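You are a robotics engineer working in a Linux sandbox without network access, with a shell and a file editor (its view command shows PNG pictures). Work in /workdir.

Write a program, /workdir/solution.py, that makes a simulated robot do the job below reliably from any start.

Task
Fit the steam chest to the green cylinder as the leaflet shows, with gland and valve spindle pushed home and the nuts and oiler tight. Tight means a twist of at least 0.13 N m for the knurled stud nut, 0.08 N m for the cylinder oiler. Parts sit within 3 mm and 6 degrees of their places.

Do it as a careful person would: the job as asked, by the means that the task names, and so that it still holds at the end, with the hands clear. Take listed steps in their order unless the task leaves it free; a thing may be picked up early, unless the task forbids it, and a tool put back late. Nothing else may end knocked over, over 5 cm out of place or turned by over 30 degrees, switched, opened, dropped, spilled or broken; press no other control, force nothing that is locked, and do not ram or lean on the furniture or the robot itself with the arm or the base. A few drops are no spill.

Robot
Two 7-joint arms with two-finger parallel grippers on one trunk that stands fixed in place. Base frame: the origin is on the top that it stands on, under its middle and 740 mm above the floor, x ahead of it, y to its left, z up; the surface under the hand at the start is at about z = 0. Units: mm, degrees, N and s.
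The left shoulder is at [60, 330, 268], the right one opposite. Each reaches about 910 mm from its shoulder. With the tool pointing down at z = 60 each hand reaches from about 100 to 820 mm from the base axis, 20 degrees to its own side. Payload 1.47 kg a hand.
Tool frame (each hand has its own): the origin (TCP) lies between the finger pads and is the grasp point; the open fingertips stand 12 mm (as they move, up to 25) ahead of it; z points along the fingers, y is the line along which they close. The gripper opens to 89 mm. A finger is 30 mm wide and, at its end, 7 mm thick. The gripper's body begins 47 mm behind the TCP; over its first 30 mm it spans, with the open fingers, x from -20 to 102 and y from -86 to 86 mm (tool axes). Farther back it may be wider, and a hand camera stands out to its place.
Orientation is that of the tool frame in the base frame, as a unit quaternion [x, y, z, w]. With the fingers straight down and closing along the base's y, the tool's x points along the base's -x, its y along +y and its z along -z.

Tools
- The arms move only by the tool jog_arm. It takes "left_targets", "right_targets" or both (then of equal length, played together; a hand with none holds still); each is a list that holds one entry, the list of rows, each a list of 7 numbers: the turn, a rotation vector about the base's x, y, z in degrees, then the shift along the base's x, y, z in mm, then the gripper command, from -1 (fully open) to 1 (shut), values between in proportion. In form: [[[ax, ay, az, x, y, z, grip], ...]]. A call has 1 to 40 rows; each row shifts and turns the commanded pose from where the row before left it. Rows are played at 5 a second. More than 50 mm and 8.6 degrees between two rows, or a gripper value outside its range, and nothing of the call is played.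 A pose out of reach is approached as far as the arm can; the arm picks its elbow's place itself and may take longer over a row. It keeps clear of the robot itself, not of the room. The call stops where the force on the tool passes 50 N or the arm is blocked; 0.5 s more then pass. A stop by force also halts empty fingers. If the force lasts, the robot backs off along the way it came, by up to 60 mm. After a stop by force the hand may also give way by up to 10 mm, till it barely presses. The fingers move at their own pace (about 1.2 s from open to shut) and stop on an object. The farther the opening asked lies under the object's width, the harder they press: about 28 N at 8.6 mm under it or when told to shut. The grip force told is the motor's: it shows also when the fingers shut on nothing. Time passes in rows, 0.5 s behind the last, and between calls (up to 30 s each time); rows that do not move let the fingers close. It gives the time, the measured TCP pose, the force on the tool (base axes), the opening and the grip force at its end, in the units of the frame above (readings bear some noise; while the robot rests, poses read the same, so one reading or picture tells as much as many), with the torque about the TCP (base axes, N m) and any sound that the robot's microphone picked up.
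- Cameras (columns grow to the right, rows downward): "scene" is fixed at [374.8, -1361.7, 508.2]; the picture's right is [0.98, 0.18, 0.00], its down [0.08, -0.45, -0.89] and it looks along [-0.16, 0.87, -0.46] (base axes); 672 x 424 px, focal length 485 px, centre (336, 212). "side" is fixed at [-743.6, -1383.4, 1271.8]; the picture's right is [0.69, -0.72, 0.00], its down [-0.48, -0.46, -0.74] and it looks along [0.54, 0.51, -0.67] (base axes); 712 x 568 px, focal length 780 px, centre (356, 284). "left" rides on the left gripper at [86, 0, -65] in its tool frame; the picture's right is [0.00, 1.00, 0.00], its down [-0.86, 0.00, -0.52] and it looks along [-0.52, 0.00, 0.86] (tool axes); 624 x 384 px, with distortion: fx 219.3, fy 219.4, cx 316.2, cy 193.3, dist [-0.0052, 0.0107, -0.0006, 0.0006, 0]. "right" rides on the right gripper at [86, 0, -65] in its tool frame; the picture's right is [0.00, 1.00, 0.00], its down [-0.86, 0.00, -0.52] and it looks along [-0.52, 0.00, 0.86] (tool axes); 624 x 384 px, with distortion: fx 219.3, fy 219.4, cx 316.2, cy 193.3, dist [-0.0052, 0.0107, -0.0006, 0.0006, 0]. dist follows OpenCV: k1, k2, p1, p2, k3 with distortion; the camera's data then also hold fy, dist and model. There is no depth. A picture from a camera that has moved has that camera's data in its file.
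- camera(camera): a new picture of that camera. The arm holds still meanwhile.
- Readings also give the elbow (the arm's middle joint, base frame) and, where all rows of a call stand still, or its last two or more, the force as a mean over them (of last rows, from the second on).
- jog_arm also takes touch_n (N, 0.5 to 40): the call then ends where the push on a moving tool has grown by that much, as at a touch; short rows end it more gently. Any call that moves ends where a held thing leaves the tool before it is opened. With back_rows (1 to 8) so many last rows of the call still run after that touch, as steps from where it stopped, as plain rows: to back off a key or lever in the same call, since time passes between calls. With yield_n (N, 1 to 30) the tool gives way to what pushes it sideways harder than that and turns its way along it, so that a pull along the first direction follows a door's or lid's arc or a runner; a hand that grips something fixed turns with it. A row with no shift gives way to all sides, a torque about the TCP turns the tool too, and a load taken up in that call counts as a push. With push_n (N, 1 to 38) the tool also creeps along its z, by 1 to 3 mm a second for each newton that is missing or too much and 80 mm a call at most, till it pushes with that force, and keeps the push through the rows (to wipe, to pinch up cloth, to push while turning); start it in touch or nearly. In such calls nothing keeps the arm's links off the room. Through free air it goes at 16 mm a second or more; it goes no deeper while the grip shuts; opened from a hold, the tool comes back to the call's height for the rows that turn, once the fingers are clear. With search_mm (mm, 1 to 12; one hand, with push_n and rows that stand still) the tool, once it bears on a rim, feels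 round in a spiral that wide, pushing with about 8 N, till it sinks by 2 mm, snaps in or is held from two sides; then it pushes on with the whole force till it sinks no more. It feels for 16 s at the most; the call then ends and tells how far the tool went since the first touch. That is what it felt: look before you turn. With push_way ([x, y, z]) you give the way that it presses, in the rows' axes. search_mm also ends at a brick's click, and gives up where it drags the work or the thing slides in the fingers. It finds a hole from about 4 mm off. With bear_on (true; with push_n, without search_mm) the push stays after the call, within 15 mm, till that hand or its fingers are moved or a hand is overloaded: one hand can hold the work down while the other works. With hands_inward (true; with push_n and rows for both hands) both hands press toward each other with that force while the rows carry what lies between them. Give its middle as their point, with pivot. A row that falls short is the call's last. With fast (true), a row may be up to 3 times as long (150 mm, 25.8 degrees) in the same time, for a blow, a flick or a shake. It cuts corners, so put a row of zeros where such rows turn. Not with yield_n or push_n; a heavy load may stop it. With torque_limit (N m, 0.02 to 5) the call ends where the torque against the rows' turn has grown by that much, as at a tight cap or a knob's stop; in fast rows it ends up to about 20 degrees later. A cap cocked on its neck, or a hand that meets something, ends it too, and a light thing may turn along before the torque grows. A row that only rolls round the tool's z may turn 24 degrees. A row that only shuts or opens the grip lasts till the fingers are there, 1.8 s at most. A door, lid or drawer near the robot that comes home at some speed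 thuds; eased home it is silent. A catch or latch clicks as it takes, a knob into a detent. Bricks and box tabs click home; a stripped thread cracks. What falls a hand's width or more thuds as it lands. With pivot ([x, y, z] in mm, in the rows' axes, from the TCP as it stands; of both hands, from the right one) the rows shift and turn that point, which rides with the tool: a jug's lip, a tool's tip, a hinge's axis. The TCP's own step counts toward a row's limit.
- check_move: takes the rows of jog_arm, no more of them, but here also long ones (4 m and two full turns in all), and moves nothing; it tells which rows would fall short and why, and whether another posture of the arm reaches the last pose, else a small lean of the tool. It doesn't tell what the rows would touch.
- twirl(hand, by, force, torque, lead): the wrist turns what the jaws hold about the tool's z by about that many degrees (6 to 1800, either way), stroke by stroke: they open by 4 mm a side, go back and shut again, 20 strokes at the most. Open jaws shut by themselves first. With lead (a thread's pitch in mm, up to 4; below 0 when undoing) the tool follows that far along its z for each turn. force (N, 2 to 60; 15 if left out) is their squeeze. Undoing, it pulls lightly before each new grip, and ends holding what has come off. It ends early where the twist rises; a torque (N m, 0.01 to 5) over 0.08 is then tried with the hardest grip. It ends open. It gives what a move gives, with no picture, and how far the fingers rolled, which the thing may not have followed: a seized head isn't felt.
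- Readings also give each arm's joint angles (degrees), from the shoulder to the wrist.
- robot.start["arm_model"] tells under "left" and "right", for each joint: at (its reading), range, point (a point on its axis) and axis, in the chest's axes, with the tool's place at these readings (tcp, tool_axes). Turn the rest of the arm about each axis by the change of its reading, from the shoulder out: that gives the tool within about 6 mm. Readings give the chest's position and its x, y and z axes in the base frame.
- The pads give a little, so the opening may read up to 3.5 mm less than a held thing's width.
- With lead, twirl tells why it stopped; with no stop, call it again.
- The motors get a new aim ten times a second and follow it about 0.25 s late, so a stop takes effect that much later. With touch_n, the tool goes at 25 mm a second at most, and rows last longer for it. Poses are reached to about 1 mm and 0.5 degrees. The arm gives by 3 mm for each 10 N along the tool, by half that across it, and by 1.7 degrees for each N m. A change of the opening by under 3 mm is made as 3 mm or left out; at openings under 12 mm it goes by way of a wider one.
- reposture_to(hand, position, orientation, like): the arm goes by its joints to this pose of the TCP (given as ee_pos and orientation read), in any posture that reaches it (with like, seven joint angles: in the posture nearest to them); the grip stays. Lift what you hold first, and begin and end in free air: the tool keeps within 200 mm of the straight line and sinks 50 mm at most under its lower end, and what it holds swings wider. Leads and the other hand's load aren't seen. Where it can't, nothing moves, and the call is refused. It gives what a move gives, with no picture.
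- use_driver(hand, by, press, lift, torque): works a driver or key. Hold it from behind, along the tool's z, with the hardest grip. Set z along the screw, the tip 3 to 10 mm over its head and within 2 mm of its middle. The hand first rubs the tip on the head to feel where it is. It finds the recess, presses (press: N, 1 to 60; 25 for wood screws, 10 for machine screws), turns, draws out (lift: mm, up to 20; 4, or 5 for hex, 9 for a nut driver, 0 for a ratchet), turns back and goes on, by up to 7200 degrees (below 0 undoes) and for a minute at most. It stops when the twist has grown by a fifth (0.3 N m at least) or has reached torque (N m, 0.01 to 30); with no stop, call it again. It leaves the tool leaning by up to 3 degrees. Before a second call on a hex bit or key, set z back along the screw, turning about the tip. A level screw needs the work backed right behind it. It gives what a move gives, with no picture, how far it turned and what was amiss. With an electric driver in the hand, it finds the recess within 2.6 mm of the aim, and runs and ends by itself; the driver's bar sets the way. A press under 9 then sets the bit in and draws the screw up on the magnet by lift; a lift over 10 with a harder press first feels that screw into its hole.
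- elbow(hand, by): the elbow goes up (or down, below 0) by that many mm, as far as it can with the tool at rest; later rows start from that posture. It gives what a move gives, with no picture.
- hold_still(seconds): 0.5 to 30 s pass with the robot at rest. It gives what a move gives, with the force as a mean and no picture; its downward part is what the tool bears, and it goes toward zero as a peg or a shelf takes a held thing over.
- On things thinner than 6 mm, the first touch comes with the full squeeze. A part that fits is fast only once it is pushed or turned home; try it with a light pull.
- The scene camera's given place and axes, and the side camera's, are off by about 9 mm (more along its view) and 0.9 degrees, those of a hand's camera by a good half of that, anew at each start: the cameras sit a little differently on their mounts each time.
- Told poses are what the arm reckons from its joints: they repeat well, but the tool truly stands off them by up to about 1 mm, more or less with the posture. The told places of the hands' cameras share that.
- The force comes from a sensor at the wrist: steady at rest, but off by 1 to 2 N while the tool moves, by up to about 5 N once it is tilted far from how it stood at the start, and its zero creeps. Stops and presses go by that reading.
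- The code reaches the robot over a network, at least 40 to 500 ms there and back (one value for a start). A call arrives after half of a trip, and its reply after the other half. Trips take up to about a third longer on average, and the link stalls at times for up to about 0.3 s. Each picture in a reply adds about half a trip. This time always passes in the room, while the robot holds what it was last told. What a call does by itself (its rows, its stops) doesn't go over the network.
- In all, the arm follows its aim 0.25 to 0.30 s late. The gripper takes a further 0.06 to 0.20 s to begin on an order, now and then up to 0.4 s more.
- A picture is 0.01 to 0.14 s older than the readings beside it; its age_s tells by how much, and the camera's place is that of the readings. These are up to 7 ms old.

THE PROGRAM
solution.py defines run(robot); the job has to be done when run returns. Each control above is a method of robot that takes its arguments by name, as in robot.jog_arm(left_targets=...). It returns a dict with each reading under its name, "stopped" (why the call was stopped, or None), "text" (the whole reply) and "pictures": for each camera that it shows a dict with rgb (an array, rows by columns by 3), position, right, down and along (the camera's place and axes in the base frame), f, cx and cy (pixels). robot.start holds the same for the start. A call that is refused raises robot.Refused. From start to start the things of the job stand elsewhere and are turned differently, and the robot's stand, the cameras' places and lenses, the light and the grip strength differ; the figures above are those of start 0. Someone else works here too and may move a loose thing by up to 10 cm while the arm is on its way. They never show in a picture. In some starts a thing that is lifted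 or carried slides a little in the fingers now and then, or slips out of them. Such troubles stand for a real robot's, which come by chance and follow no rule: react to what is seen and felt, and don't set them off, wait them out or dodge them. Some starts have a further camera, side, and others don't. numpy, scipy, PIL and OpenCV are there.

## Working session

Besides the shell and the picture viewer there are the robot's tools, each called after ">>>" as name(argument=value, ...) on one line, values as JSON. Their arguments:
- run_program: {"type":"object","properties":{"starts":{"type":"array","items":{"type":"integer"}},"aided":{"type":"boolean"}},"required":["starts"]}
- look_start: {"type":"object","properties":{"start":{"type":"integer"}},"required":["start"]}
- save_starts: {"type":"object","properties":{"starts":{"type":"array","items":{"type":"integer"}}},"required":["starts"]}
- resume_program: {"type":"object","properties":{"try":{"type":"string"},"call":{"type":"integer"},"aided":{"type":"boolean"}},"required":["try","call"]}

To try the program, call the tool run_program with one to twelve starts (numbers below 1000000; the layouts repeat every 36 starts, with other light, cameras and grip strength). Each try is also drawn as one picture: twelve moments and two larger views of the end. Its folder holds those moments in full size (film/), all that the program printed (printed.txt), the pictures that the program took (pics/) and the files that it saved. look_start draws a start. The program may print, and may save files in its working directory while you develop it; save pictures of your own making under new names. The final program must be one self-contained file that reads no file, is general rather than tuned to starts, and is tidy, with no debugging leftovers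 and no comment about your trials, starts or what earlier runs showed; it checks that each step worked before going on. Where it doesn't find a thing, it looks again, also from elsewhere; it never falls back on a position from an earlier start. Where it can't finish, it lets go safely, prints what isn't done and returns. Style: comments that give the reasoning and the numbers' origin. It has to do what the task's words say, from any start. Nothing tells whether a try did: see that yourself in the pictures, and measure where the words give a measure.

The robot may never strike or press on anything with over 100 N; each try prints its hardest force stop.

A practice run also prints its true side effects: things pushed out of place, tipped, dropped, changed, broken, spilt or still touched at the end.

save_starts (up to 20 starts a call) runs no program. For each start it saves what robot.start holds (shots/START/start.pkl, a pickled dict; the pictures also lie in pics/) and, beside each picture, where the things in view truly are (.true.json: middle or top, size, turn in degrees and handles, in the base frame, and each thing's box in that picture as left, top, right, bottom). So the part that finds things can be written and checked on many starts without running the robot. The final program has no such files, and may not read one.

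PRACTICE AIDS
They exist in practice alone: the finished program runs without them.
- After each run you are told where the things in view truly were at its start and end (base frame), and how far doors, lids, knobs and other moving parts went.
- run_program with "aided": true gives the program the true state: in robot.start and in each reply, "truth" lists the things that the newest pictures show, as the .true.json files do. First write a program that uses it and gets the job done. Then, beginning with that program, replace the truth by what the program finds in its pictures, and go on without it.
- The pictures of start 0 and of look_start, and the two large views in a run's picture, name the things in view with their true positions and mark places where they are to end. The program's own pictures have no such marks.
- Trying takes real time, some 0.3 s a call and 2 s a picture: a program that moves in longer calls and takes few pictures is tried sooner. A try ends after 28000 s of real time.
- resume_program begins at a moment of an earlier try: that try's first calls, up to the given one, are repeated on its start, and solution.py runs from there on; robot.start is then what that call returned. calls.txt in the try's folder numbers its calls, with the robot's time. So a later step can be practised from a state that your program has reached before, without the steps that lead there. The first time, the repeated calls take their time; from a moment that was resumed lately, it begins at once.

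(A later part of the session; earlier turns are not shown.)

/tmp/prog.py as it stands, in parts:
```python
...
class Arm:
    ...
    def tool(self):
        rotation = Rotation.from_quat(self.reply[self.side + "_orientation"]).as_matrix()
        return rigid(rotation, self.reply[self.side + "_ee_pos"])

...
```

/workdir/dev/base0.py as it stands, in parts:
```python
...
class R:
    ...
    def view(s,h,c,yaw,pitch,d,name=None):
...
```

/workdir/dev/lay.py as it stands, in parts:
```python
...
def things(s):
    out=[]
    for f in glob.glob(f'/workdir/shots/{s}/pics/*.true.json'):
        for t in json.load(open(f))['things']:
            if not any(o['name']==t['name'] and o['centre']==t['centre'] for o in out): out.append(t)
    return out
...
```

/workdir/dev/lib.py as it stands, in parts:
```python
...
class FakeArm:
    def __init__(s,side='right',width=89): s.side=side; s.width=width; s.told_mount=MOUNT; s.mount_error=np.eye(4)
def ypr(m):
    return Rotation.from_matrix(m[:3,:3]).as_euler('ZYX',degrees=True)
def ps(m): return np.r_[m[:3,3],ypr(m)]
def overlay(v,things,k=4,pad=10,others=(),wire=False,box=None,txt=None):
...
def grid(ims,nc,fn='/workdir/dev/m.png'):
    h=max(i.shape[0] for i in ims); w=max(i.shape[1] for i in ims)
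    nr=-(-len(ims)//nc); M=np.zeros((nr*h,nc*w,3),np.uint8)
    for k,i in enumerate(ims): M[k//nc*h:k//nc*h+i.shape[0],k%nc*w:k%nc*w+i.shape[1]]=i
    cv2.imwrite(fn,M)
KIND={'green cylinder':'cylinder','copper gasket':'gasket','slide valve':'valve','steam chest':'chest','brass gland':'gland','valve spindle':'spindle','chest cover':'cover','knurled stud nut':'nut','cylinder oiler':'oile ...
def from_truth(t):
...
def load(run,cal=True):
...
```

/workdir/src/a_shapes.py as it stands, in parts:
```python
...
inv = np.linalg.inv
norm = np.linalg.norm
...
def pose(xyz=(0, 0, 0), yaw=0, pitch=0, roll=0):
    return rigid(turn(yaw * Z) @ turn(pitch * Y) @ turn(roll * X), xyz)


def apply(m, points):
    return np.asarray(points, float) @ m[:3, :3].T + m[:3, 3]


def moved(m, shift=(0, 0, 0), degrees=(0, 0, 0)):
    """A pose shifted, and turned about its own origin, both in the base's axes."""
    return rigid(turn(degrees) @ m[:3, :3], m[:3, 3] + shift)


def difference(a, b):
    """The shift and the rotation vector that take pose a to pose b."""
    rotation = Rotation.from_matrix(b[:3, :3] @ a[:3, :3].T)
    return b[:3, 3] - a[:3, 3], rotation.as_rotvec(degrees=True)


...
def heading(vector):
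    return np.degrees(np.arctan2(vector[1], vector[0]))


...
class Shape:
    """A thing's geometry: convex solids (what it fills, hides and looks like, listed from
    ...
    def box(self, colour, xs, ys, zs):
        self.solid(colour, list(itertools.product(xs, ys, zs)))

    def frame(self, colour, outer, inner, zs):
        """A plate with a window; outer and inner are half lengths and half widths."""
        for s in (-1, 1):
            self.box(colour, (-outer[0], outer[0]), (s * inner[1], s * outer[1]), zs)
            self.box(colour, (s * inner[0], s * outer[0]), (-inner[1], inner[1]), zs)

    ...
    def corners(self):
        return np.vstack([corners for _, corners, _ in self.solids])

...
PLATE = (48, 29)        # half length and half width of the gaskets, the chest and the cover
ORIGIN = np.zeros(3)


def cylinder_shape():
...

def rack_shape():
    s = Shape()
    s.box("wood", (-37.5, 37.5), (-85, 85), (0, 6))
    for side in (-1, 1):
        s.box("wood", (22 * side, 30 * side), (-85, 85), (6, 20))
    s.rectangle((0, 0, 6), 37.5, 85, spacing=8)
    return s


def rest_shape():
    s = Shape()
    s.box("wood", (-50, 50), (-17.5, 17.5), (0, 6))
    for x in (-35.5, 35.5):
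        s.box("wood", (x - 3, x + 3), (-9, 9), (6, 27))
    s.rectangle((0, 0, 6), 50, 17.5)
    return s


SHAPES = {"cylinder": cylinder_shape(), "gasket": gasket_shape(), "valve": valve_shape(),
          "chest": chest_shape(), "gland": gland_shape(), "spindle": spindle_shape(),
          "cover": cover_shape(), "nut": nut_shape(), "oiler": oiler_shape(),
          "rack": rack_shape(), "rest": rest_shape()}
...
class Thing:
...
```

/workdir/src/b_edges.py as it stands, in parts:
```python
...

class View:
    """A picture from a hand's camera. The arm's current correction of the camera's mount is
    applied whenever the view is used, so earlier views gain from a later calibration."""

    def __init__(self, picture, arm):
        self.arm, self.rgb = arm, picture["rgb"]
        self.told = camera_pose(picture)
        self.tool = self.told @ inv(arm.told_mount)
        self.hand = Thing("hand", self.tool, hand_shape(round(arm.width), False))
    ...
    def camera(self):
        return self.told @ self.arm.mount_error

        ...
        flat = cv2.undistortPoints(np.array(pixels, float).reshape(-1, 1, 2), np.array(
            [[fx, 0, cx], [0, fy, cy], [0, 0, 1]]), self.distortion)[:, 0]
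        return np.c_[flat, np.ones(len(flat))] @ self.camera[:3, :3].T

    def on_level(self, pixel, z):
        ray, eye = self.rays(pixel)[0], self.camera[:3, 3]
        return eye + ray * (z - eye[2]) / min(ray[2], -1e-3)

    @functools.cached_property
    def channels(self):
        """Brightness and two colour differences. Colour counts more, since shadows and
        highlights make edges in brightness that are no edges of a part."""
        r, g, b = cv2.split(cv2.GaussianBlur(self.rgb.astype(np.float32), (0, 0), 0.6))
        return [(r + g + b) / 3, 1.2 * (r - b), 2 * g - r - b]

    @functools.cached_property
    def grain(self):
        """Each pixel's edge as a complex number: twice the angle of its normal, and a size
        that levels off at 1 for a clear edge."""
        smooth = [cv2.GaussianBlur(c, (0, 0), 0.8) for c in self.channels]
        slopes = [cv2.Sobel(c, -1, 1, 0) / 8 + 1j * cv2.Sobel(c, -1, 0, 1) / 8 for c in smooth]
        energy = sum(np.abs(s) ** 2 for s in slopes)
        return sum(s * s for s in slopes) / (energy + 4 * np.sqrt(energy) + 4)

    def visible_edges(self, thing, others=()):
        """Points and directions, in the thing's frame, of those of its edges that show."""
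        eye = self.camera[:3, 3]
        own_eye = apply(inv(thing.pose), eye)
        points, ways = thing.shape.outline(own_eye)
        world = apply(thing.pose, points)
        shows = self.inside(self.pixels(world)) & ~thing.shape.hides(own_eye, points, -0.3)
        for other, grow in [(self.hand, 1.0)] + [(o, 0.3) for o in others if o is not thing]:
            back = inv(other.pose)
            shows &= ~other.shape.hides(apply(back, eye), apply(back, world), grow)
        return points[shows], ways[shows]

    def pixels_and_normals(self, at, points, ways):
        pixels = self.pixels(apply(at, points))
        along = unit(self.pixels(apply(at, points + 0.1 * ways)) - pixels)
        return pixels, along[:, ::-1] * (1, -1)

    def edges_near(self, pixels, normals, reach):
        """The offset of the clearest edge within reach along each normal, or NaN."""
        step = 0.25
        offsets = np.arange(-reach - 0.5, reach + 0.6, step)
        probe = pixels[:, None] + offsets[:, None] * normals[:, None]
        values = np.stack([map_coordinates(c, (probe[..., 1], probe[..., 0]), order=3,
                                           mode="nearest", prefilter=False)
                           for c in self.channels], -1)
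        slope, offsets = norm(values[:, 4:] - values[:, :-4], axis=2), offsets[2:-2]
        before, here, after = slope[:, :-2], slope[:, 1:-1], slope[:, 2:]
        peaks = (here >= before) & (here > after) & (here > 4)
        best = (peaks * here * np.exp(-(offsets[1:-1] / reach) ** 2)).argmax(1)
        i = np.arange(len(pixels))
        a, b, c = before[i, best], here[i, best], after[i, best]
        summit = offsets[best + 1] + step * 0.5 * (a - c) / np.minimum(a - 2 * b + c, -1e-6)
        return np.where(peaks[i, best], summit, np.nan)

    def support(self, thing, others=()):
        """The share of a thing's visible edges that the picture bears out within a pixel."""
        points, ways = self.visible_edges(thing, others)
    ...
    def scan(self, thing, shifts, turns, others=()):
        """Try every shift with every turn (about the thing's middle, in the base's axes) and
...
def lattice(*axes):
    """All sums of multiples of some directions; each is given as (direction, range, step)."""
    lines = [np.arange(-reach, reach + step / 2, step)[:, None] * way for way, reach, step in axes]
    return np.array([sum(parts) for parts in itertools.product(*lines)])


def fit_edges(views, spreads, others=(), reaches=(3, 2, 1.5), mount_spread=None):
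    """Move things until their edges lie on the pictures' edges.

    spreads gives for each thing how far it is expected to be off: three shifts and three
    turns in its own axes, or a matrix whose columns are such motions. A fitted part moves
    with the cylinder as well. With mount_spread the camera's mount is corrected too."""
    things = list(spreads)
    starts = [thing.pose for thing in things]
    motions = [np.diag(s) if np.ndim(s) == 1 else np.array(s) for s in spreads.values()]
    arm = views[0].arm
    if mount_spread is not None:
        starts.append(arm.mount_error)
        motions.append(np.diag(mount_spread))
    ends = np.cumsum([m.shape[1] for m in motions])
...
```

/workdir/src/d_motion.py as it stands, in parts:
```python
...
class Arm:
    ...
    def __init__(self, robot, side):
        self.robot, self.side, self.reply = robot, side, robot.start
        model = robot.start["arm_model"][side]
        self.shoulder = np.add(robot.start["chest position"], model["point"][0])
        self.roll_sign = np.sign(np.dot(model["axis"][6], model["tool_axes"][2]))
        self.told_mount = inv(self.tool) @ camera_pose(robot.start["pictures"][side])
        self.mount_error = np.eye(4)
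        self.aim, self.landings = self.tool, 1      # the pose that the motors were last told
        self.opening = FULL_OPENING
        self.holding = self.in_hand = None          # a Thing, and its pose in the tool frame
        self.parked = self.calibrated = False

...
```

View /workdir/start0/pics/000_side.png

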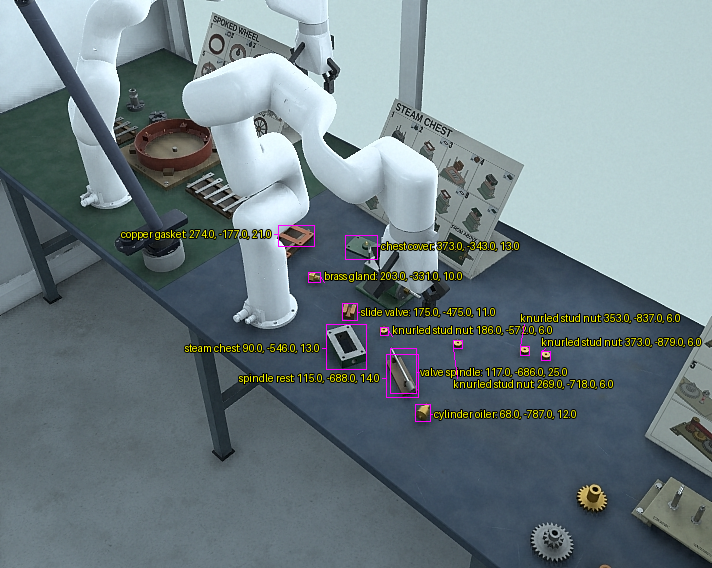

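```bash
cd /workdir/dev && cat > q1.py <<'E'
from lib import *
run=sys.argv[1]
V,A=load(run)
print([(v.n,v.arm.side,tuple(v.tool[:3,3].round())) for v in V])
grid([v.rgb[:,:,::-1] for v in V if v.tool[2,3]>240],3)
E
python q1.py 035_start0
```

```text
[(5, 'left', (np.float64(329.0), np.float64(118.0), np.float64(251.0))), (8, 'left', (np.float64(329.0), np.float64(347.0), np.float64(250.0))), (13, 'right', (np.float64(328.0), np.float64(-117.0), np.float64(249.0))), (16, 'right', (np.float64(328.0), np.float64(-346.0), np.float64(250.0))), (19, 'right', (np.float64(329.0), np.float64(-575.0), np.float64(249.0))), (22, 'right', (np.float64(328.0), np.float64(-805.0), np.float64(250.0))), (25, 'right', (np.float64(333.0), np.float64(-502.0), np.float64(160.0))), (28, 'right', (np.float64(269.0), np.float64(-454.0), np.float64(160.0))), (31, 'right', (np.float64(287.0), np.float64(-481.0), np.float64(160.0))), (34, 'right', (np.float64(291.0), np.float64(-496.0), np.float64(160.0))), (37, 'right', (np.float64(88.0), np.float64(-549.0), np.float64(95.0))), (40, 'right', (np.float64(173.0), np.float64(-478.0), np.float64(95.0))), (43, 'right', (np.float64(204.0), np.float64(-334.0), np.float64(96.0))), (46, 'right', (np.float64(115.0), np.float64(-689.0), np.float64(95.0))), (49, 'right', (np.float64(373.0), np.float64(-346.0), np.float64(95.0))), (52, 'right', (np.float64(66.0), np.float64(-790.0), np.float64(94.0))), (57, 'left', (np.float64(198.0), np.float64(-230.0), np.float64(121.0))), (60, 'left', (np.float64(180.0), np.float64(-152.0), np.float64(121.0))), (63, 'left', (np.float64(179.0), np.float64(-183.0), np.float64(121.0))), (66, 'left', (np.float64(172.0), np.float64(-194.0), np.float64(121.0)))]
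```

View /workdir/dev/m.png

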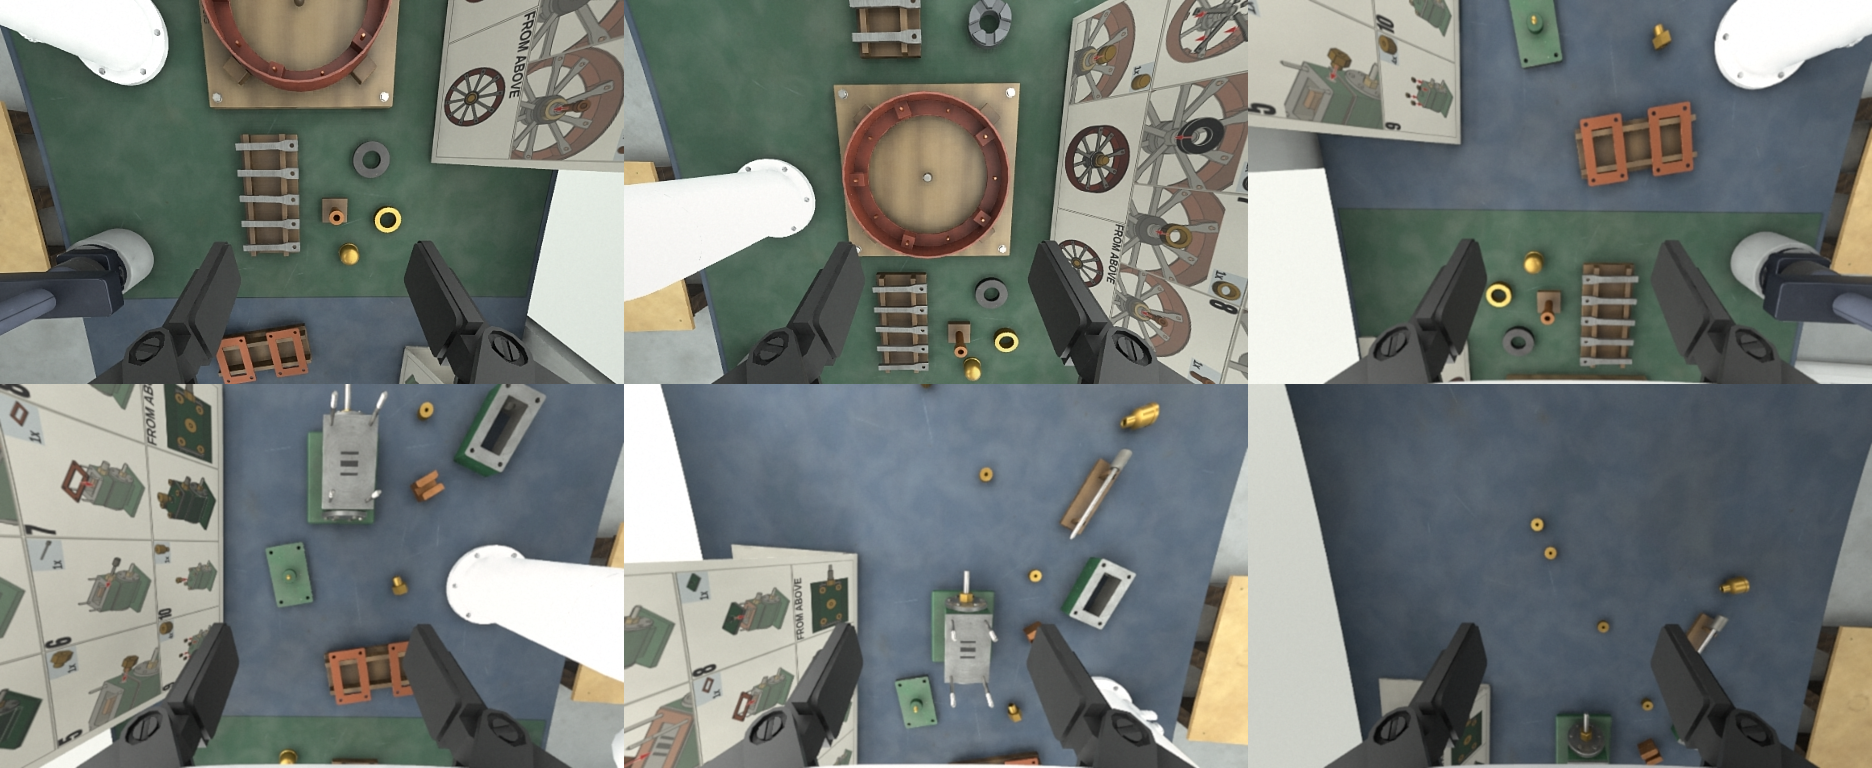

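```bash
cd /workdir/dev && python -c "
import pickle
s=pickle.load(open('../shots/0/start.pkl','rb'))
m=s['arm_model']['right']; print(m['range'])
"; for f in t30.py t31.py t32.py t33.py; do echo "## $f"; head -c 2600 $f; done
```

```text
[[-175.0, 175.0], [-116.0, 118.0], [-175.0, 175.0], [-3.0, 181.0], [-175.0, 175.0], [-95.0, 178.0], [-175.0, 175.0]]
## t30.py
def run(robot):
    r=R(robot,'right',g=1); r.show('resume')
    def T(): print('       ',[(x['name'][-6:],x['centre'],x['tilt']) for x in robot.camera(camera='left')['truth']+robot.camera(camera='scene')['truth'] if any(k in x['name'] for k in ('valve sp','gland','steam'))])
    r.grip(24); T(); r.move(r.p+[0,0,45]); r.move([296,-57,160],(0,0)); r.grip(0); T()
    r.move([296,-57,97.5+tip(0)],step=3,touch_n=3); r.show('down'); T()
    r.move([296,-40,97.5+tip(0)],step=2,touch_n=4); r.show('touch'); T()
    for i in range(30):
        r.rows([[0,0,0,0,2,0,r.g]]); r.show('step %d'%i); print('    L',r.st['left_force'],r.st['left_ee_pos'])
        if r.st['right_force'][1]<-40: break
    r.st=robot.hold_still(seconds=3); r.show('wait'); T()
    r.rows([[0,0,0,0,-4,0,r.g]]*6); r.sync(r.st); T(); r.move(r.p+[0,0,45]); r.grip(28); r.move([296,-91,160],(90,0)); r.move([296,-91,112],step=8,touch_n=4); r.grip(0); T()
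    for i in range(6):
        r.rows([[0,0,0,0,-5,0,1]]*2); r.show('pull %d'%i); T()
## t31.py
def run(robot):
    b=R(robot,'left',g=1); b.show('resume')
    def T(): print('       ',[(x['name'][-6:],x['centre'],x['yaw'],x['tilt']) for x in robot.camera(camera='left')['truth'] if any(k in x['name'] for k in ('gland','steam'))])
    T(); b.move(b.p+[0,-1,0]); p0=b.p.copy()
    for d in [(0,1),(0,2),(0,3),(0,0),(0,-1),(0,-2),(0,-3),(0,0),(1,0),(2,0),(3,0),(0,0),(-1,0),(-2,0),(-3,0),(0,0)]:
        b.rows([[0,0,0,*(p0+[d[0],0,d[1]]-p0*0-b.p)*0+[d[0]-getattr(b,'d',(0,0))[0],0,d[1]-getattr(b,'d',(0,0))[1]],1],[0,0,0,0,0,0,1],[0,0,0,0,0,0,1]]); b.d=d
        b.show(str(d)); print('     ',b.st.get('left_mean force'))
    b.sync(b.st); b.move(b.p+[0,3,0],step=1,touch_n=2); b.show('home'); T()
    b.grip(27); T()
    for i in range(4): robot.hold_still(seconds=4); T()
    b.grip(40); T()
## t32.py
def run(robot):
    L=R(robot,'left'); Rr=R(robot,'right')
    Rr.move([330,-60,260],(90,0))
    L.move([330,200,300],(90,0)); L.move([330,170,300],(90,0))
    L.move([330,200,290],(270,0)); L.show('L')
    L.move([330,160,300],(270,-55)); L.show('L')
    try:
        L.move([330,260,300],(90,0)); L.move([330,160,270],(90,0))
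    except Exception as e: print(e)
    L.move([330,260,330],(270,0)); L.move([330,140,230],(270,40)); L.show('L')
    for yaw in (90,180):
      Rr.move([330,-60,230],(yaw,0))
      for w in (89,60,26):
        Rr.grip(w); L.sync(Rr.st); r=L.cam('hand%d_%d'%(yaw,w)); Rr.show('R')
    L.move([330,400,330],(270,0))
    # landing errors
    Rr.move([296,15,200],(90,0)); p=Rr.pos(); q=Rr.rot(); rng=np.random.default_rng(0)
    cmd=p.copy()
    for k in range(40):
        d=rng.normal(size=3)*[.3,1,3,10,30][k%5]; d=np.clip(d,-28,28)
        if k%5==4: d=np.clip(p-cmd,-28,28)
        a=Rr.pos(); st=robot.jog_arm(right_targets=[[[0,0,0,*map(float,d),Rr.g]]]); Rr.sync(st); cmd=cmd+d
        print(k,d,'step err',Rr.pos()-a-d,'abs err',Rr.pos()-cmd,(Rr.rot()*q.inv()).as_rotvec(degrees=True),st['clock'])
    for rows in ([[0,0,0,0,0,-20,0]],[[0,0,0,0,0,-20,0],[0,0,0,-200,-250,-100,0],[0,0,0,100,0,0,0]],[[0,0,0,700,0,0,0]],[[0,0,300,0,0,0,0]],[[0,0,-100,0,0,0,0]],[[0,0,0,-260,0,-100,0]],[[0,0,0,0,0,-200,0]]):
        r=robot.check_move(right_targets=[rows]); print(rows,[k for k in r if k not in ('text',)],r['text'])
## t33.py
def run(robot):
    Rr=R(robot,'right'); L=R(robot,'left'); L.move([330,400,330])
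    Rr.move([296,15,200],(90,0)); Rr.move([296,0,160],(90,0)); p=Rr.pos(); q=Rr.rot(); rng=np.random.default_rng(1)
    cmd=p.copy(); out=[]
    for k in range(24):
        d=rng.normal(size=3)*[.3,1,3][k%3]
        st=robot.jog_arm(right_targets=[[[0,0,0,*map(float,d),Rr.g]]]); Rr.sync(st); cmd=cmd+d
        r=robot.camera(camera='right'); out.append((cmd.copy(),Rr.pos(),st['right_joint angles'],r['pictures']['right'],st['right_orientation']))
    pickle.dump(out,open('q.pkl','wb'))
```

```bash
cd /workdir/dev && grep -l "torque_limit\|twirl" t*.py; for f in $(grep -l "torque_limit" t*.py | tail -2); do echo "## $f"; head -c 2200 $f; done; grep -h "torque\|twist" ../runs/02[0-9]*/printed.txt | head -12 | cut -c1-330
```

```text
t29.py
twirl [306.   -5.1 138.9] [-143.17    0.14    1.52] F [0.3, 0.2, -0.5] T [-0.04, 0.06, 0.01] w 27.5 0.0 t 585.8 the twist at the wrist rose to the torque asked for ['fingers rolled: 132.0', 'strokes: 5']
['fingers rolled: 132.0', 'strokes: 5', 'stopped: the twist at the wrist rose to the torque asked for']
twirl [305.7  -5.4 137.4] [-159.6    -0.67    0.82] F [0.2, 0.4, -0.4] T [-0.05, 0.04, 0.01] w 26.9 0.2 t 617.2 the twist at the wrist rose to the torque asked for ['fingers rolled: 178.0', 'strokes: 4']
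['fingers rolled: 178.0', 'strokes: 4', 'stopped: the twist at the wrist rose to the torque asked for']
```

```bash
cd /workdir/dev && cat t29.py | head -c 3000; echo; for r in $(grep -l "torque_limit" ../runs/*/solution.py); do d=$(dirname $r); echo $d; cut -c1-200 $d/printed.txt | head -50; done | head -90
```

```text
def run(robot):
    r=R(robot,'right',g=gcmd(8))
    r.move(r.p+[0,0,8]); S=np.array([305.6,-5.6])
    r.move([*S,162],(180,0)); r.move([*S,140],step=2,touch_n=4); r.show('nut down'); T(r,'stud nut')
    st=r.rows([[0,0,0,0,0,0,r.g]]*2,push_n=6,search_mm=3); r.show('search'); r.sync(st); T(r,'stud nut','green')
    for i in range(8):
        st=robot.twirl(hand='right',by=360,force=15,torque=0.2,lead=1.5); r.sync(st); r.show('twirl'); print(st['text'].split('\n')[-3:])
        print([ (t['centre'],t['yaw'],t['tilt']) for t in trs(r,'stud nut') if t['centre'][2]>50])
```

```bash
cd /workdir && python - <<'E'
s=open('src/b_edges.py').read()
s=s.replace('''    def visible_edges(self, thing, others=()):''','''    @functools.cached_property
    def colours(self):
        """How much each pixel looks like each material, from 0 to 1. Colours are taken as
        ratios, and against the blue mat's, which cancels the light and the camera's cast."""
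        r, g, b = cv2.split(np.log(cv2.GaussianBlur(self.rgb.astype(np.float32), (0, 0), 0.7) + 4))
        features = np.dstack([r - b, 2 * g - r - b, (r + g + b) / 3])
        samples = features[::3, ::3].reshape(-1, 3)
        blue = samples[(samples[:, 0] < -0.12) & (samples[:, 1] < 0.2)]
        if len(blue) > 0.05 * len(samples):
            mat = np.median(blue, 0)
            for _ in range(3):
                mat = np.median(samples[norm((samples - mat) * (1, 1, 0.2), axis=1) < 0.15], 0)
            self.arm.mat_colour = mat
        warmth, greenness, light = np.moveaxis(features - self.arm.mat_colour, -1, 0)
        hue = greenness / np.maximum(warmth, 0.2)
        green = ramp(greenness - 0.6 * warmth, 0.1, 0.25)
        warm = ramp(warmth, 0.3, 0.5) * (1 - green)
        brown = warm * ramp(hue, 0.32, 0.2) * ramp(hue, -0.16, -0.06)
        return {"mat": ramp(np.hypot(warmth, 1.5 * greenness), 0.2, 0.1),
                "green": green,
                "steel": ramp(warmth, 0.08, 0.17) * ramp(light, -0.25, 0.1) * (1 - warm - green),
                "brass": np.maximum(warm * ramp(hue, 0.14, 0.26),
                                    ramp(light, 0.6, 0.9) * ramp(warmth, 0.35, 0.55)),
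                "copper": warm * ramp(hue, -0.02, -0.1),
                "bronze": brown * ramp(warmth, 0.5, 0.8)}

    def paint(self, thing, canvas, corner=(0, 0), ink=None):
        """Draw a thing on a canvas whose first pixel is the picture's pixel at corner: in the
        given ink, or else each solid in the number of its colour."""
        world = apply(thing.pose, thing.shape.corners)
        pixels = (16 * (self.pixels(world) - corner)).astype(np.int32)
        parts = [(world[rows, 2].max().round(), i) for i, rows in enumerate(thing.shape.spans)]
        for _, i in sorted(parts):
            number = COLOURS.index(thing.shape.solids[i][0]) + 1 if ink is None else ink
            cv2.fillConvexPoly(canvas, cv2.convexHull(pixels[thing.shape.spans[i]]), number,
                               shift=4)

    def unhidden(self, others=()):
        """The pixels that neither the hand nor one of the other things covers."""
        canvas = np.zeros(self.rgb.shape[:2], np.uint8)
        for thing in (self.hand, *others):
            self.paint(thing, canvas, ink=1)
        return canvas == 0

    def visible_edges(self, thing, others=()):''')
s=s.replace('''class View:''','''def ramp(values, zero, one):
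    return np.clip((values - zero) / (one - zero), 0, 1)


class View:''')
open('src/b_edges.py','w').write(s)
s=open('src/a_shapes.py').read()
s=s.replace('''    @functools.cached_property
    def middle(self):''','''    @functools.cached_property
    def spans(self):
        """Each solid's rows in corners."""
        ends = np.cumsum([0] + [len(corners) for _, corners, _ in self.solids])
        return [slice(a, b) for a, b in zip(ends, ends[1:])]

    @functools.cached_property
    def middle(self):''')
s=s.replace('''ORIGIN = np.zeros(3)
''','''ORIGIN = np.zeros(3)
COLOURS = [None, "green", "steel", "brass", "copper", "bronze"]
''')
a=s.index('def rack_shape'); b=s.index('SHAPES = {')
s=s[:a]+'''def rack_shape():
    """One gasket's half of the wooden rack, in that gasket's frame."""
    s = Shape()
    s.box(None, (-40, 40), (-48, 48), (-20, -12))
    for side in (-1, 1):
        s.box(None, (21 * side, 31 * side), (-48, 48), (-12, 0))
    return s


def rest_shape():
    """The wooden rest, in the frame of the spindle that lies on it."""
    s = Shape()
    s.box(None, (-93, 7), (-17.5, 17.5), (-25, -15))
    for x in (-78.5, -7.5):
        s.box(None, (x - 3, x + 3), (-9, 9), (-15, 2))
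    return s


'''+s[b:]
open('src/a_shapes.py','w').write(s)
s=open('src/d_motion.py').read()
s=s.replace('''        self.mount_error = np.eye(4)
''','''        self.mount_error = np.eye(4)
        self.mat_colour = np.array([-0.25, 0, 4.4])     # as View.colours last measured it
''')
open('src/d_motion.py','w').write(s)
s=open('dev/lib.py').read()
s=s.replace("s.mount_error=np.eye(4)\n","s.mount_error=np.eye(4); s.mat_colour=np.array([-0.25,0,4.4])\n")
s=s.replace(",'gasket rack':'rack','spindle rest':'rest'","")
open('dev/lib.py','w').write(s)
s=open('dev/shim.py').read()
s=s.replace(",'gasket rack':'rack','spindle rest':'rest'","")
open('dev/shim.py','w').write(s)
E
cat > src/c_find.py <<'E'


# ------------------------------------------------------------------------------------------
# Finding the parts
# ------------------------------------------------------------------------------------------
COUNTS = {"cylinder": 1, "gasket": 2, "valve": 1, "chest": 1, "gland": 1, "spindle": 1,
          "cover": 1, "nut": 4, "oiler": 1}
KEY_COLOUR = {"cylinder": "steel", "gasket": "copper", "valve": "bronze", "chest": "steel",
              "gland": "brass", "spindle": "steel", "cover": "green", "nut": "brass",
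              "oiler": "brass"}
STANDS = {"gasket": "rack", "spindle": "rest"}


def lying(kind, pitch=0, roll=0):
    """A part's pose when it lies on the mat, tipped that way."""
    at = pose(pitch=pitch, roll=roll)
    return moved(at, -apply(at, SHAPES[kind].corners)[:, 2].min() * Z)


# How each part can lie, and after how many degrees of yaw it looks the same again. The first
# way is the one in which it is laid out; it may come to lie in the others later.
RESTING = {
    "cylinder": [(pose(), 360)],
    "gasket": [(pose(20 * Z), 180), (pose(), 180)],
    "valve": [(pose(), 180), (lying("valve", roll=90), 360), (lying("valve", 90), 360),
              (lying("valve", roll=180), 180)],
    "chest": [(pose(), 180)],
    "gland": [(lying("gland"), 360), (lying("gland", 90), 60)],
    "spindle": [(pose(25 * Z), 360), (lying("spindle", -2.5), 360)],
    "cover": [(pose(), 180)],
    "nut": [(pose(), 1), (lying("nut", 90), 180)],
    "oiler": [(lying("oiler", 86), 360), (pose(), 1)],
}
ON_THE_BENCH = {"gasket": 3, "spindle": 15}     # a middle below this height has no stand


def scale(view, thing):
    """Pixels per millimetre at a thing."""
    return view.focal[0] / max(apply(inv(view.camera), thing.centre)[2], 30)


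def silhouette(view, thing, unhidden, border):
    """A thing drawn on a cutout of the picture with a border of some millimetres: the colours'
    numbers, which of those pixels show, and the cutout's slices."""
    pixels = view.pixels(apply(thing.pose, thing.shape.corners))
    border = border * scale(view, thing) + 2
    low = np.clip(pixels.min(0) - border, 0, view.size - 1).astype(int)
    high = np.clip(pixels.max(0) + border, low + 1, view.size).astype(int)
    canvas = np.zeros((high - low)[::-1], np.uint8)
    view.paint(thing, canvas, low)
    cutout = slice(low[1], high[1]), slice(low[0], high[0])
    return canvas, unhidden[cutout], cutout


def likeness(view, thing, unhidden):
    """How well a thing's colours fill its outline and end there, from 0 to 1."""
    canvas, shows, cutout = silhouette(view, thing, unhidden, 6)
    right, area, spilt = 0.0, 1e-6, 0.0
    for number, colour in enumerate(COLOURS[1:], 2):
        mine = shows & (canvas == number)
        if mine.any():
            right += view.colours[colour][cutout][mine].sum()
            area += mine.sum()
            if colour == KEY_COLOUR[thing.kind]:
                spilt = view.colours[colour][cutout][shows & (canvas == 0)].sum()
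    return float(right / (area + spilt))


def share_in_sight(view, thing, unhidden):
    pixels = view.pixels(apply(thing.pose, thing.shape.skin))
    inside = view.inside(pixels, 1)
    column, row = pixels[inside].round().astype(int).T
    return unhidden[row, column].sum() / len(pixels)


def on_our_mat(view, thing, unhidden):
    """The other kits on the bench and the leaflet's drawings have the same colours, but
    they are not surrounded by the blue mat."""
    canvas, shows, cutout = silhouette(view, thing, unhidden, 25)
    around = shows & (canvas == 0)
    return around.any() and view.colours["mat"][cutout][around].mean() > 0.3


def blobs(view, colour, unhidden):
    """The middle and the area of each patch of a colour."""
    mask = ((view.colours[colour] > 0.4) & unhidden).astype(np.uint8)
    _, _, stats, middles = cv2.connectedComponentsWithStats(mask)
    return [(middle, area) for middle, area in zip(middles[1:], stats[1:, 4]) if area > 30]


def lay_on(view, thing, middle, unhidden):
    """Shift a thing along the bench until its key colour has its middle at a pixel. Returns
    the area that this colour then covers."""
    area = 0
    for _ in range(2):
        canvas, shows, cutout = silhouette(view, thing, unhidden, 0)
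        rows, columns = np.nonzero(shows & (canvas == COLOURS.index(KEY_COLOUR[thing.kind]) + 1))
        area = len(rows)
        if area:
            now = columns.mean() + cutout[1].start, rows.mean() + cutout[0].start
            level = thing.centre[2]
            thing.pose = moved(thing.pose, view.on_level(middle, level) - view.on_level(now, level))
    return area


def sliding(thing, shift=2.0, degrees=3.0, rise=0.0):
    """The motions of a thing that rests on something level, in the form that fit_edges takes."""
    back, middle = thing.pose[:3, :3].T, thing.shape.middle
    up = back @ Z
    return np.array([np.r_[shift * back @ X, ORIGIN], np.r_[shift * back @ Y, ORIGIN],
                     np.r_[rise * up, ORIGIN],
                     np.r_[np.radians(degrees) * np.cross(middle, up), degrees * up]]).T


def sharpen(view, thing, others=()):
    """Take a thing's pose from where its colours put it to where its edges are."""
    pixel = 1 / scale(view, thing)
    reach = 3 * pixel + 0.06 * thing.shape.radius
    view.scan(thing, lattice((X, reach, 0.75 * pixel), (Y, reach, 0.75 * pixel)),
              lattice((Z, 9, 3)), others)
    fit_edges([view], {thing: sliding(thing)}, others, reaches=(2, 1.5))


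def find(view, kinds, known=(), as_laid_out=False):
    """The parts of these kinds that a view shows, other than the known things."""
    unhidden, found = view.unhidden(known), []
    patches = {colour: blobs(view, colour, unhidden) for colour in map(KEY_COLOUR.get, kinds)}
    for kind in kinds:
        for (middle, area), (way, (resting, period)) in itertools.product(
                patches[KEY_COLOUR[kind]], enumerate(RESTING[kind][:1 if as_laid_out else None])):
            centre = apply(resting, SHAPES[kind].middle)
            spot = view.on_level(middle, centre[2])
            tries = [Thing(kind, pose(spot, yaw) @ pose(-centre) @ resting)
                     for yaw in range(0, period, 15)]
            if norm(spot - view.camera[:3, 3]) > 520 \
                    or not 0.35 < lay_on(view, tries[0], middle, unhidden) / area < 3.5:
                continue
            for thing in tries[1:]:
                lay_on(view, thing, middle, unhidden)
            tries.sort(key=lambda thing: -likeness(view, thing, unhidden))
            if likeness(view, tries[0], unhidden) < 0.35 or not on_our_mat(view, tries[0], unhidden):
                continue
            # The colours of the likeliest may fit as well end for end, so the edges decide.
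            turned = [t for t in tries if norm(difference(t.pose, tries[0].pose)[1]) > 50]
            for thing in [tries[0]] + turned[:1]:
                sharpen(view, thing, known)
                colours, edges = likeness(view, thing, unhidden), view.support(thing, known)
                thing.score = colours + 0.5 * edges - 0.04 * (way > 0)
                thing.colours, thing.edges, thing.sight = colours, edges, share_in_sight(view, thing, unhidden)
                if colours > 0.3 and edges > 0.2 and thing.sight > 0.6:
                    found.append(thing)
    return best_apart(found)


def overlap(a, b):
    return norm((a.centre - b.centre)[:2]) < 0.5 * max(a.shape.radius, b.shape.radius) + 10


def best_apart(things):
    """Of things that claim the same spot, only the one with the best score."""
    kept = []
    for thing in sorted(things, key=lambda t: -t.score):
        if not any(overlap(thing, other) for other in kept):
            kept.append(thing)
    return kept
E
cat > dev/q2.py <<'E'
from lib import *
PER={'gasket':180,'valve':180,'chest':180,'cover':180,'nut':1e-3}
def err(t,T):
    c=[x for x in T if x.kind==t.kind]
    if not c: return None
    x=min(c,key=lambda x:norm(x.centre-t.centre))
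    if norm(x.centre-t.centre)>20: return None
    p=PER.get(t.kind,360); ax=2 if t.kind=='oiler' else 0
    return np.r_[t.centre-x.centre,(heading(t.pose[:3,ax])-heading(x.pose[:3,ax])+p/2)%p-p/2],x
if __name__=='__main__':
  for run in sys.argv[1:]:
    V,A=load(run); T=world(V)
    for v in V:
        t0=time.time(); F=find(v,list(COUNTS),as_laid_out=v.tool[2,3]>240); out=[]; hit=[]
        for t in F:
            e=err(t,v.truth); 
            if e: hit.append(e[1])
            out.append(f"{t.kind[:4]}{'' if e else '!!'+str(t.centre.round())} {t.colours:.2f}/{t.edges:.2f}"+(f" E{e[0].round(0)}" if e and (norm(e[0][:3])>3 or abs(e[0][3])>5) else ''))
        un=v.unhidden(); miss=[f"{t.kind}{share_in_sight(v,t,un):.1f}:{likeness(v,t,un):.2f}" for t in v.truth if t not in hit and share_in_sight(v,t,un)>.8 and norm(t.centre-v.camera[:3,3])<500]
        print(v.n,v.arm.side[0],int(v.tool[2,3]),'%.1fs'%(time.time()-t0),'; '.join(out),'| MISS' if miss else '',*miss)
E
cd dev && python q2.py 035_start0 035_start2
```

```text
5 l 250 1.0s gask 0.91/0.99; gask 0.92/0.98; cyli!![97. 21. 64.] 0.75/0.23 
8 l 249 1.0s  
13 r 249 1.2s gask 0.91/0.96; cove 0.87/1.00; gask 0.90/0.94; glan 0.87/0.50; cyli!![ 97. -24.  64.] 0.66/0.21 
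16 r 250 1.1s gask 0.91/0.97 E[ 2. -3.  0. -1.]; cove 0.85/1.00; valv 0.83/1.00; ches 0.78/1.00; cyli 0.87/0.70; nut 0.82/0.71; glan 0.84/0.44 
19 r 249 1.2s ches 0.77/1.00; nut 0.82/0.84; cove 0.74/1.00 E[ 2. -4. -1. -0.]; nut 0.82/0.81; oile 0.92/0.56; cyli 0.80/0.78; spin 0.74/0.86; glan 0.78/0.53 E[ 3. -4. -0. -3.]; spin!![   5. -353.   25.] 0.52/0.59 
22 r 250 0.8s nut 0.89/1.00; nut 0.83/1.00; oile 0.90/0.64; nut 0.80/0.83; nut 0.76/0.76 E[ 2. -3.  0. -0.]; spin 0.71/0.44 
25 r 159 1.4s gask 0.89/0.95 E[ 2. -4.  0. -1.]; valv 0.87/0.93; glan 0.83/0.66; cyli!![ 296. -466.   64.] 0.72/0.85; nut!![ 298. -543.    9.] 0.59/0.67; cove 0.40/0.25 E[ 10.  -8.  -0. -15.] | MISS cylinder1.0:0.75
28 r 159 1.6s gask 0.91/0.97 E[ 1. -4.  0. -1.]; valv 0.87/0.99; glan 0.86/0.66; cyli!![ 296. -466.   64.] 0.76/0.85; nut!![ 311. -554.    9.] 0.70/0.59 | MISS cover1.0:0.35 cylinder1.0:0.78
31 r 159 1.9s gask 0.92/0.94 E[ 3. -3. -0. -1.]; cove 0.83/1.00; cyli 0.92/0.77; valv 0.79/0.91; ches 0.75/0.99; nut 0.79/0.76; glan 0.77/0.57; spin 0.58/0.61 E[ 4. 12.  0.  0.]; spin!![  89. -705.    6.] 0.34/0.49 
34 r 159 1.7s cyli 0.88/0.85; glan 0.89/0.62; nut 0.79/0.79; valv 0.76/0.80; oile 0.86/0.51 E[-2. -1.  0.  7.]; nut 0.71/0.79; nut 0.73/0.60 E[-3.  1. -0. -0.]; spin!![  96. -707.    6.] 0.61/0.85; oile!![  81. -770.   19.] 0.58/0.23; spin!![ 104. -549.    6.] 0.50/0.36 | MISS spindle1.0:0.46
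37 r 95 1.6s gask 0.92/0.91 E[ 1. -3.  0. -1.]; valv 0.85/0.99; nut 0.88/0.82; ches 0.78/1.00; glan 0.86/0.57; cove!![ 272. -492.   12.] 0.79/0.50; nut!![ 202. -315.    6.] 0.61/0.40 
40 r 95 2.1s valv 0.83/0.93; nut 0.86/0.77; glan 0.86/0.69; ches 0.70/0.28 E[ -2.   2.   0. -10.]; spin!![  96. -712.    6.] 0.47/0.59; valv!![-107. -768.   11.] 0.47/0.31; cove!![  8. -77.  12.] 0.34/0.31; spin!![ 109. -325.   25.] 0.33/0.22 
43 r 95 1.3s gask 0.91/1.00; ches 0.78/0.98; glan 0.93/0.56; cyli 0.52/0.87; valv 0.59/0.52 E[ -3.   5.   0. -63.] | MISS nut1.0:0.01
46 r 94 1.4s oile 0.95/0.75; valv 0.81/0.97; glan 0.88/0.79 E[ -2.   7.  -0. 172.]; nut 0.85/0.81; spin!![ 103. -684.    6.] 0.78/0.61; oile!![ 200. -359.   19.] 0.50/0.21; ches!![ 101. -567.   13.] 0.36/0.21 | MISS spindle1.0:0.74
49 r 94 1.7s cove 0.90/1.00; gask 0.85/0.74 E[ 1. -3.  0. -1.]; valv 0.70/0.96; gask 0.71/0.83; spin!![ 170. -297.   25.] 0.67/0.39; cove!![  95. -539.   12.] 0.62/0.30; cyli!![ 492. -384.   64.] 0.41/0.23; gask!![ 137. -185.    1.] 0.33/0.20 | MISS nut1.0:0.00
52 r 94 1.1s oile 0.93/0.68; valv 0.75/0.95 E[ 1. -3.  0. -2.]; nut 0.80/0.81; spin 0.69/0.55; spin!![  98. -542.    6.] 0.71/0.42; oile!![ 199. -360.   19.] 0.57/0.36 
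57 l 121 1.6s gask 0.90/0.95; glan 0.88/0.72 | MISS gasket1.0:0.43
60 l 121 1.7s glan 0.88/0.73; gask 0.76/0.94; cove 0.64/0.98 | MISS gasket0.9:0.44
63 l 121 1.5s gask 0.94/0.96; gask 0.93/0.96 
66 l 120 1.4s gask 0.92/0.93; valv 0.85/1.00; glan 0.90/0.82; ches 0.75/0.98 
5 l 249 0.8s gask 0.90/0.96; gask 0.90/0.96; valv 0.79/0.88; nut 0.80/0.74 
8 l 249 0.8s gask 0.67/0.70 E[ 0.  7.  0. -1.] 
13 r 249 1.2s gask 0.92/0.95; nut 0.87/0.81; ches 0.77/1.00; cyli 0.90/0.74; glan 0.85/0.62; cove 0.63/1.00; valv 0.68/0.87 
16 r 250 1.0s nut 0.85/0.81; nut 0.82/0.78; nut 0.81/0.76; oile 0.90/0.52; glan 0.86/0.59; spin 0.75/0.78; cove 0.55/0.99; nut 0.56/0.60; spin!![ 127. -223.   25.] 0.56/0.34 | MISS cylinder1.0:0.67
19 r 249 0.8s glan 0.86/0.71; nut 0.79/0.78; oile 0.86/0.62; nut 0.80/0.74; cove 0.46/0.99; spin!![  92. -412.   25.] 0.53/0.66; nut!![ 131. -818.    6.] 0.55/0.28; spin!![ -26. -806.   25.] 0.35/0.27 
22 r 159 1.8s gask 0.81/0.98; cyli 0.88/0.80; valv 0.78/0.99; ches 0.71/1.00; nut 0.82/0.78; gask 0.75/0.91 
25 r 159 2.1s gask 0.84/0.98; cyli 0.84/0.89; ches 0.76/1.00; nut 0.88/0.73; gask 0.78/0.91; nut 0.81/0.79; valv 0.72/0.97; valv!![202.  47.  11.] 0.37/0.46; ches!![32. -2. 13.] 0.36/0.22 
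28 r 159 1.5s oile 0.92/0.74; glan 0.88/0.82; cyli 0.88/0.77; gask 0.84/0.77; ches 0.70/1.00; cove 0.67/1.00; nut 0.76/0.75; gask!![137.  84.   1.] 0.60/0.62; ches!![28. -9. 13.] 0.36/0.21 
31 r 160 1.9s valv 0.80/0.93; oile 0.89/0.73; nut 0.85/0.78; cyli 0.81/0.84; glan 0.82/0.77; nut 0.80/0.78; nut 0.78/0.71 E[-0.  4.  0.  0.]; ches 0.62/1.00; nut 0.60/0.76; cove 0.44/0.96 
34 r 94 0.5s ches 0.72/1.00; cyli!![ 334. -208.   64.] 0.75/0.24; spin!![ 349. -140.   25.] 0.45/0.43 | MISS nut1.0:0.10
37 r 94 1.8s oile 0.93/0.76; nut 0.86/0.79; nut 0.83/0.78; glan 0.92/0.57; ches 0.66/0.98 E[ 3.  2.  0. -1.]; glan!![ 278. -232.   10.] 0.70/0.26; spin!![ 188. -471.    6.] 0.44/0.58; oile!![ -56. -168.   19.] 0.44/0.27 | MISS spindle1.0:0.52
40 r 94 1.3s glan 0.95/0.62; nut 0.85/0.79; nut 0.85/0.78; ches 0.74/0.97; spin!![ 193. -477.    6.] 0.79/0.78; spin!![ -47. -848.    6.] 0.36/0.36 | MISS spindle1.0:0.79
43 r 95 1.6s cove 0.89/0.99; glan 0.89/0.77; oile 0.91/0.68; nut 0.80/0.76; cyli!![ 258. -202.   64.] 0.82/0.49 | MISS chest1.0:0.26 nut0.8:0.32
46 r 95 1.3s cove 0.93/1.00; oile 0.94/0.78; glan 0.91/0.77; nut 0.86/0.86; ches 0.68/1.00 E[ 4.  2.  0. -0.]; nut 0.80/0.72; cove!![ 319. -200.   12.] 0.75/0.30; spin!![ 388. -776.   25.] 0.33/0.32 | MISS spindle1.0:0.38
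51 l 159 1.6s gask 0.91/0.99; oile 0.93/0.79; cyli!![ 295. -167.   64.] 0.85/0.87; glan 0.86/0.69 E[-2. -3. -0. -4.]; cove 0.61/0.99; nut!![ 307. -247.    9.] 0.68/0.63; valv!![199.  37.  11.] 0.40/0.29 | MISS cylinder1.0:0.82
54 l 159 1.8s gask 0.89/0.96; gask 0.91/0.86; oile 0.92/0.78; cyli 0.85/0.90; glan 0.85/0.62; nut 0.71/0.77; valv 0.57/0.94; cove 0.44/0.89; valv!![195.  41.  11.] 0.38/0.21 
57 l 159 2.2s ches 0.80/1.00; gask 0.80/0.94; cyli 0.85/0.80; valv 0.76/0.94; gask 0.74/0.89 E[ 1. -3.  0. -0.]; nut 0.78/0.74; spin!![56. -1. 25.] 0.56/0.33; spin!![20. 32. 25.] 0.32/0.32 
60 l 159 1.6s cyli 0.88/0.74; glan 0.86/0.73; cove 0.72/1.00; oile 0.91/0.62; ches 0.70/1.00; gask 0.65/0.89; nut 0.72/0.69; gask 0.71/0.62 E[-1. -7.  0.  0.]; spin!![ 189. -504.    6.] 0.62/0.82; ches!![ 24. -12.  13.] 0.35/0.23 | MISS spindle0.9:0.60
63 l 94 1.4s valv 0.88/0.99; gask 0.84/0.86; nut 0.84/0.79; gask!![211.  61.   1.] 0.64/0.46; gask!![109.  79.   1.] 0.54/0.53; cove!![ 265. -242.   12.] 0.54/0.37 
```

```bash
cd /workdir/dev && cat > q3.py <<'E'
from lib import *
kind=sys.argv[1]; ims=[]
for run in sys.argv[3:]:
    V,A=load(run)
    c=[(norm(t.centre-v.camera[:3,3]),v.n,v,t) for v in V for t in v.truth if t.kind==kind and share_in_sight(v,t,v.unhidden())>.9]
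    for d,n,v,t in sorted(c,key=lambda x:x[0])[:int(sys.argv[2])]:
        t0=t.pose.copy(); sharpen(v,t); 
        ims.append(overlay(v,[t],None,txt=f'{run[4:]} {n} d{d:.0f} s{v.support(t):.2f}')); print(run,n,ps(t.pose)-ps(t0))
grid(ims,4)
E
python q3.py gland 2 035_start0 035_start2 035_start59 035_start98
```

```text
035_start0 43 [-0.93 -1.67  0.    0.55  0.    0.  ]
035_start0 57 [ 0.01  0.63  0.   -0.69  0.    0.  ]
035_start2 37 [-0.04  1.38  0.   -3.55  0.    0.  ]
035_start2 46 [ 0.78  1.54  0.   -1.35  0.    0.  ]
035_start59 61 [ 0.67  0.41  0.   -1.91  0.    0.  ]
035_start59 54 [ 1.47 -0.18  0.   -2.78  0.    0.  ]
035_start98 37 [0.75 0.92 0.   4.68 0.   0.  ]
035_start98 43 [0.58 0.5  0.   1.75 0.   0.  ]
```

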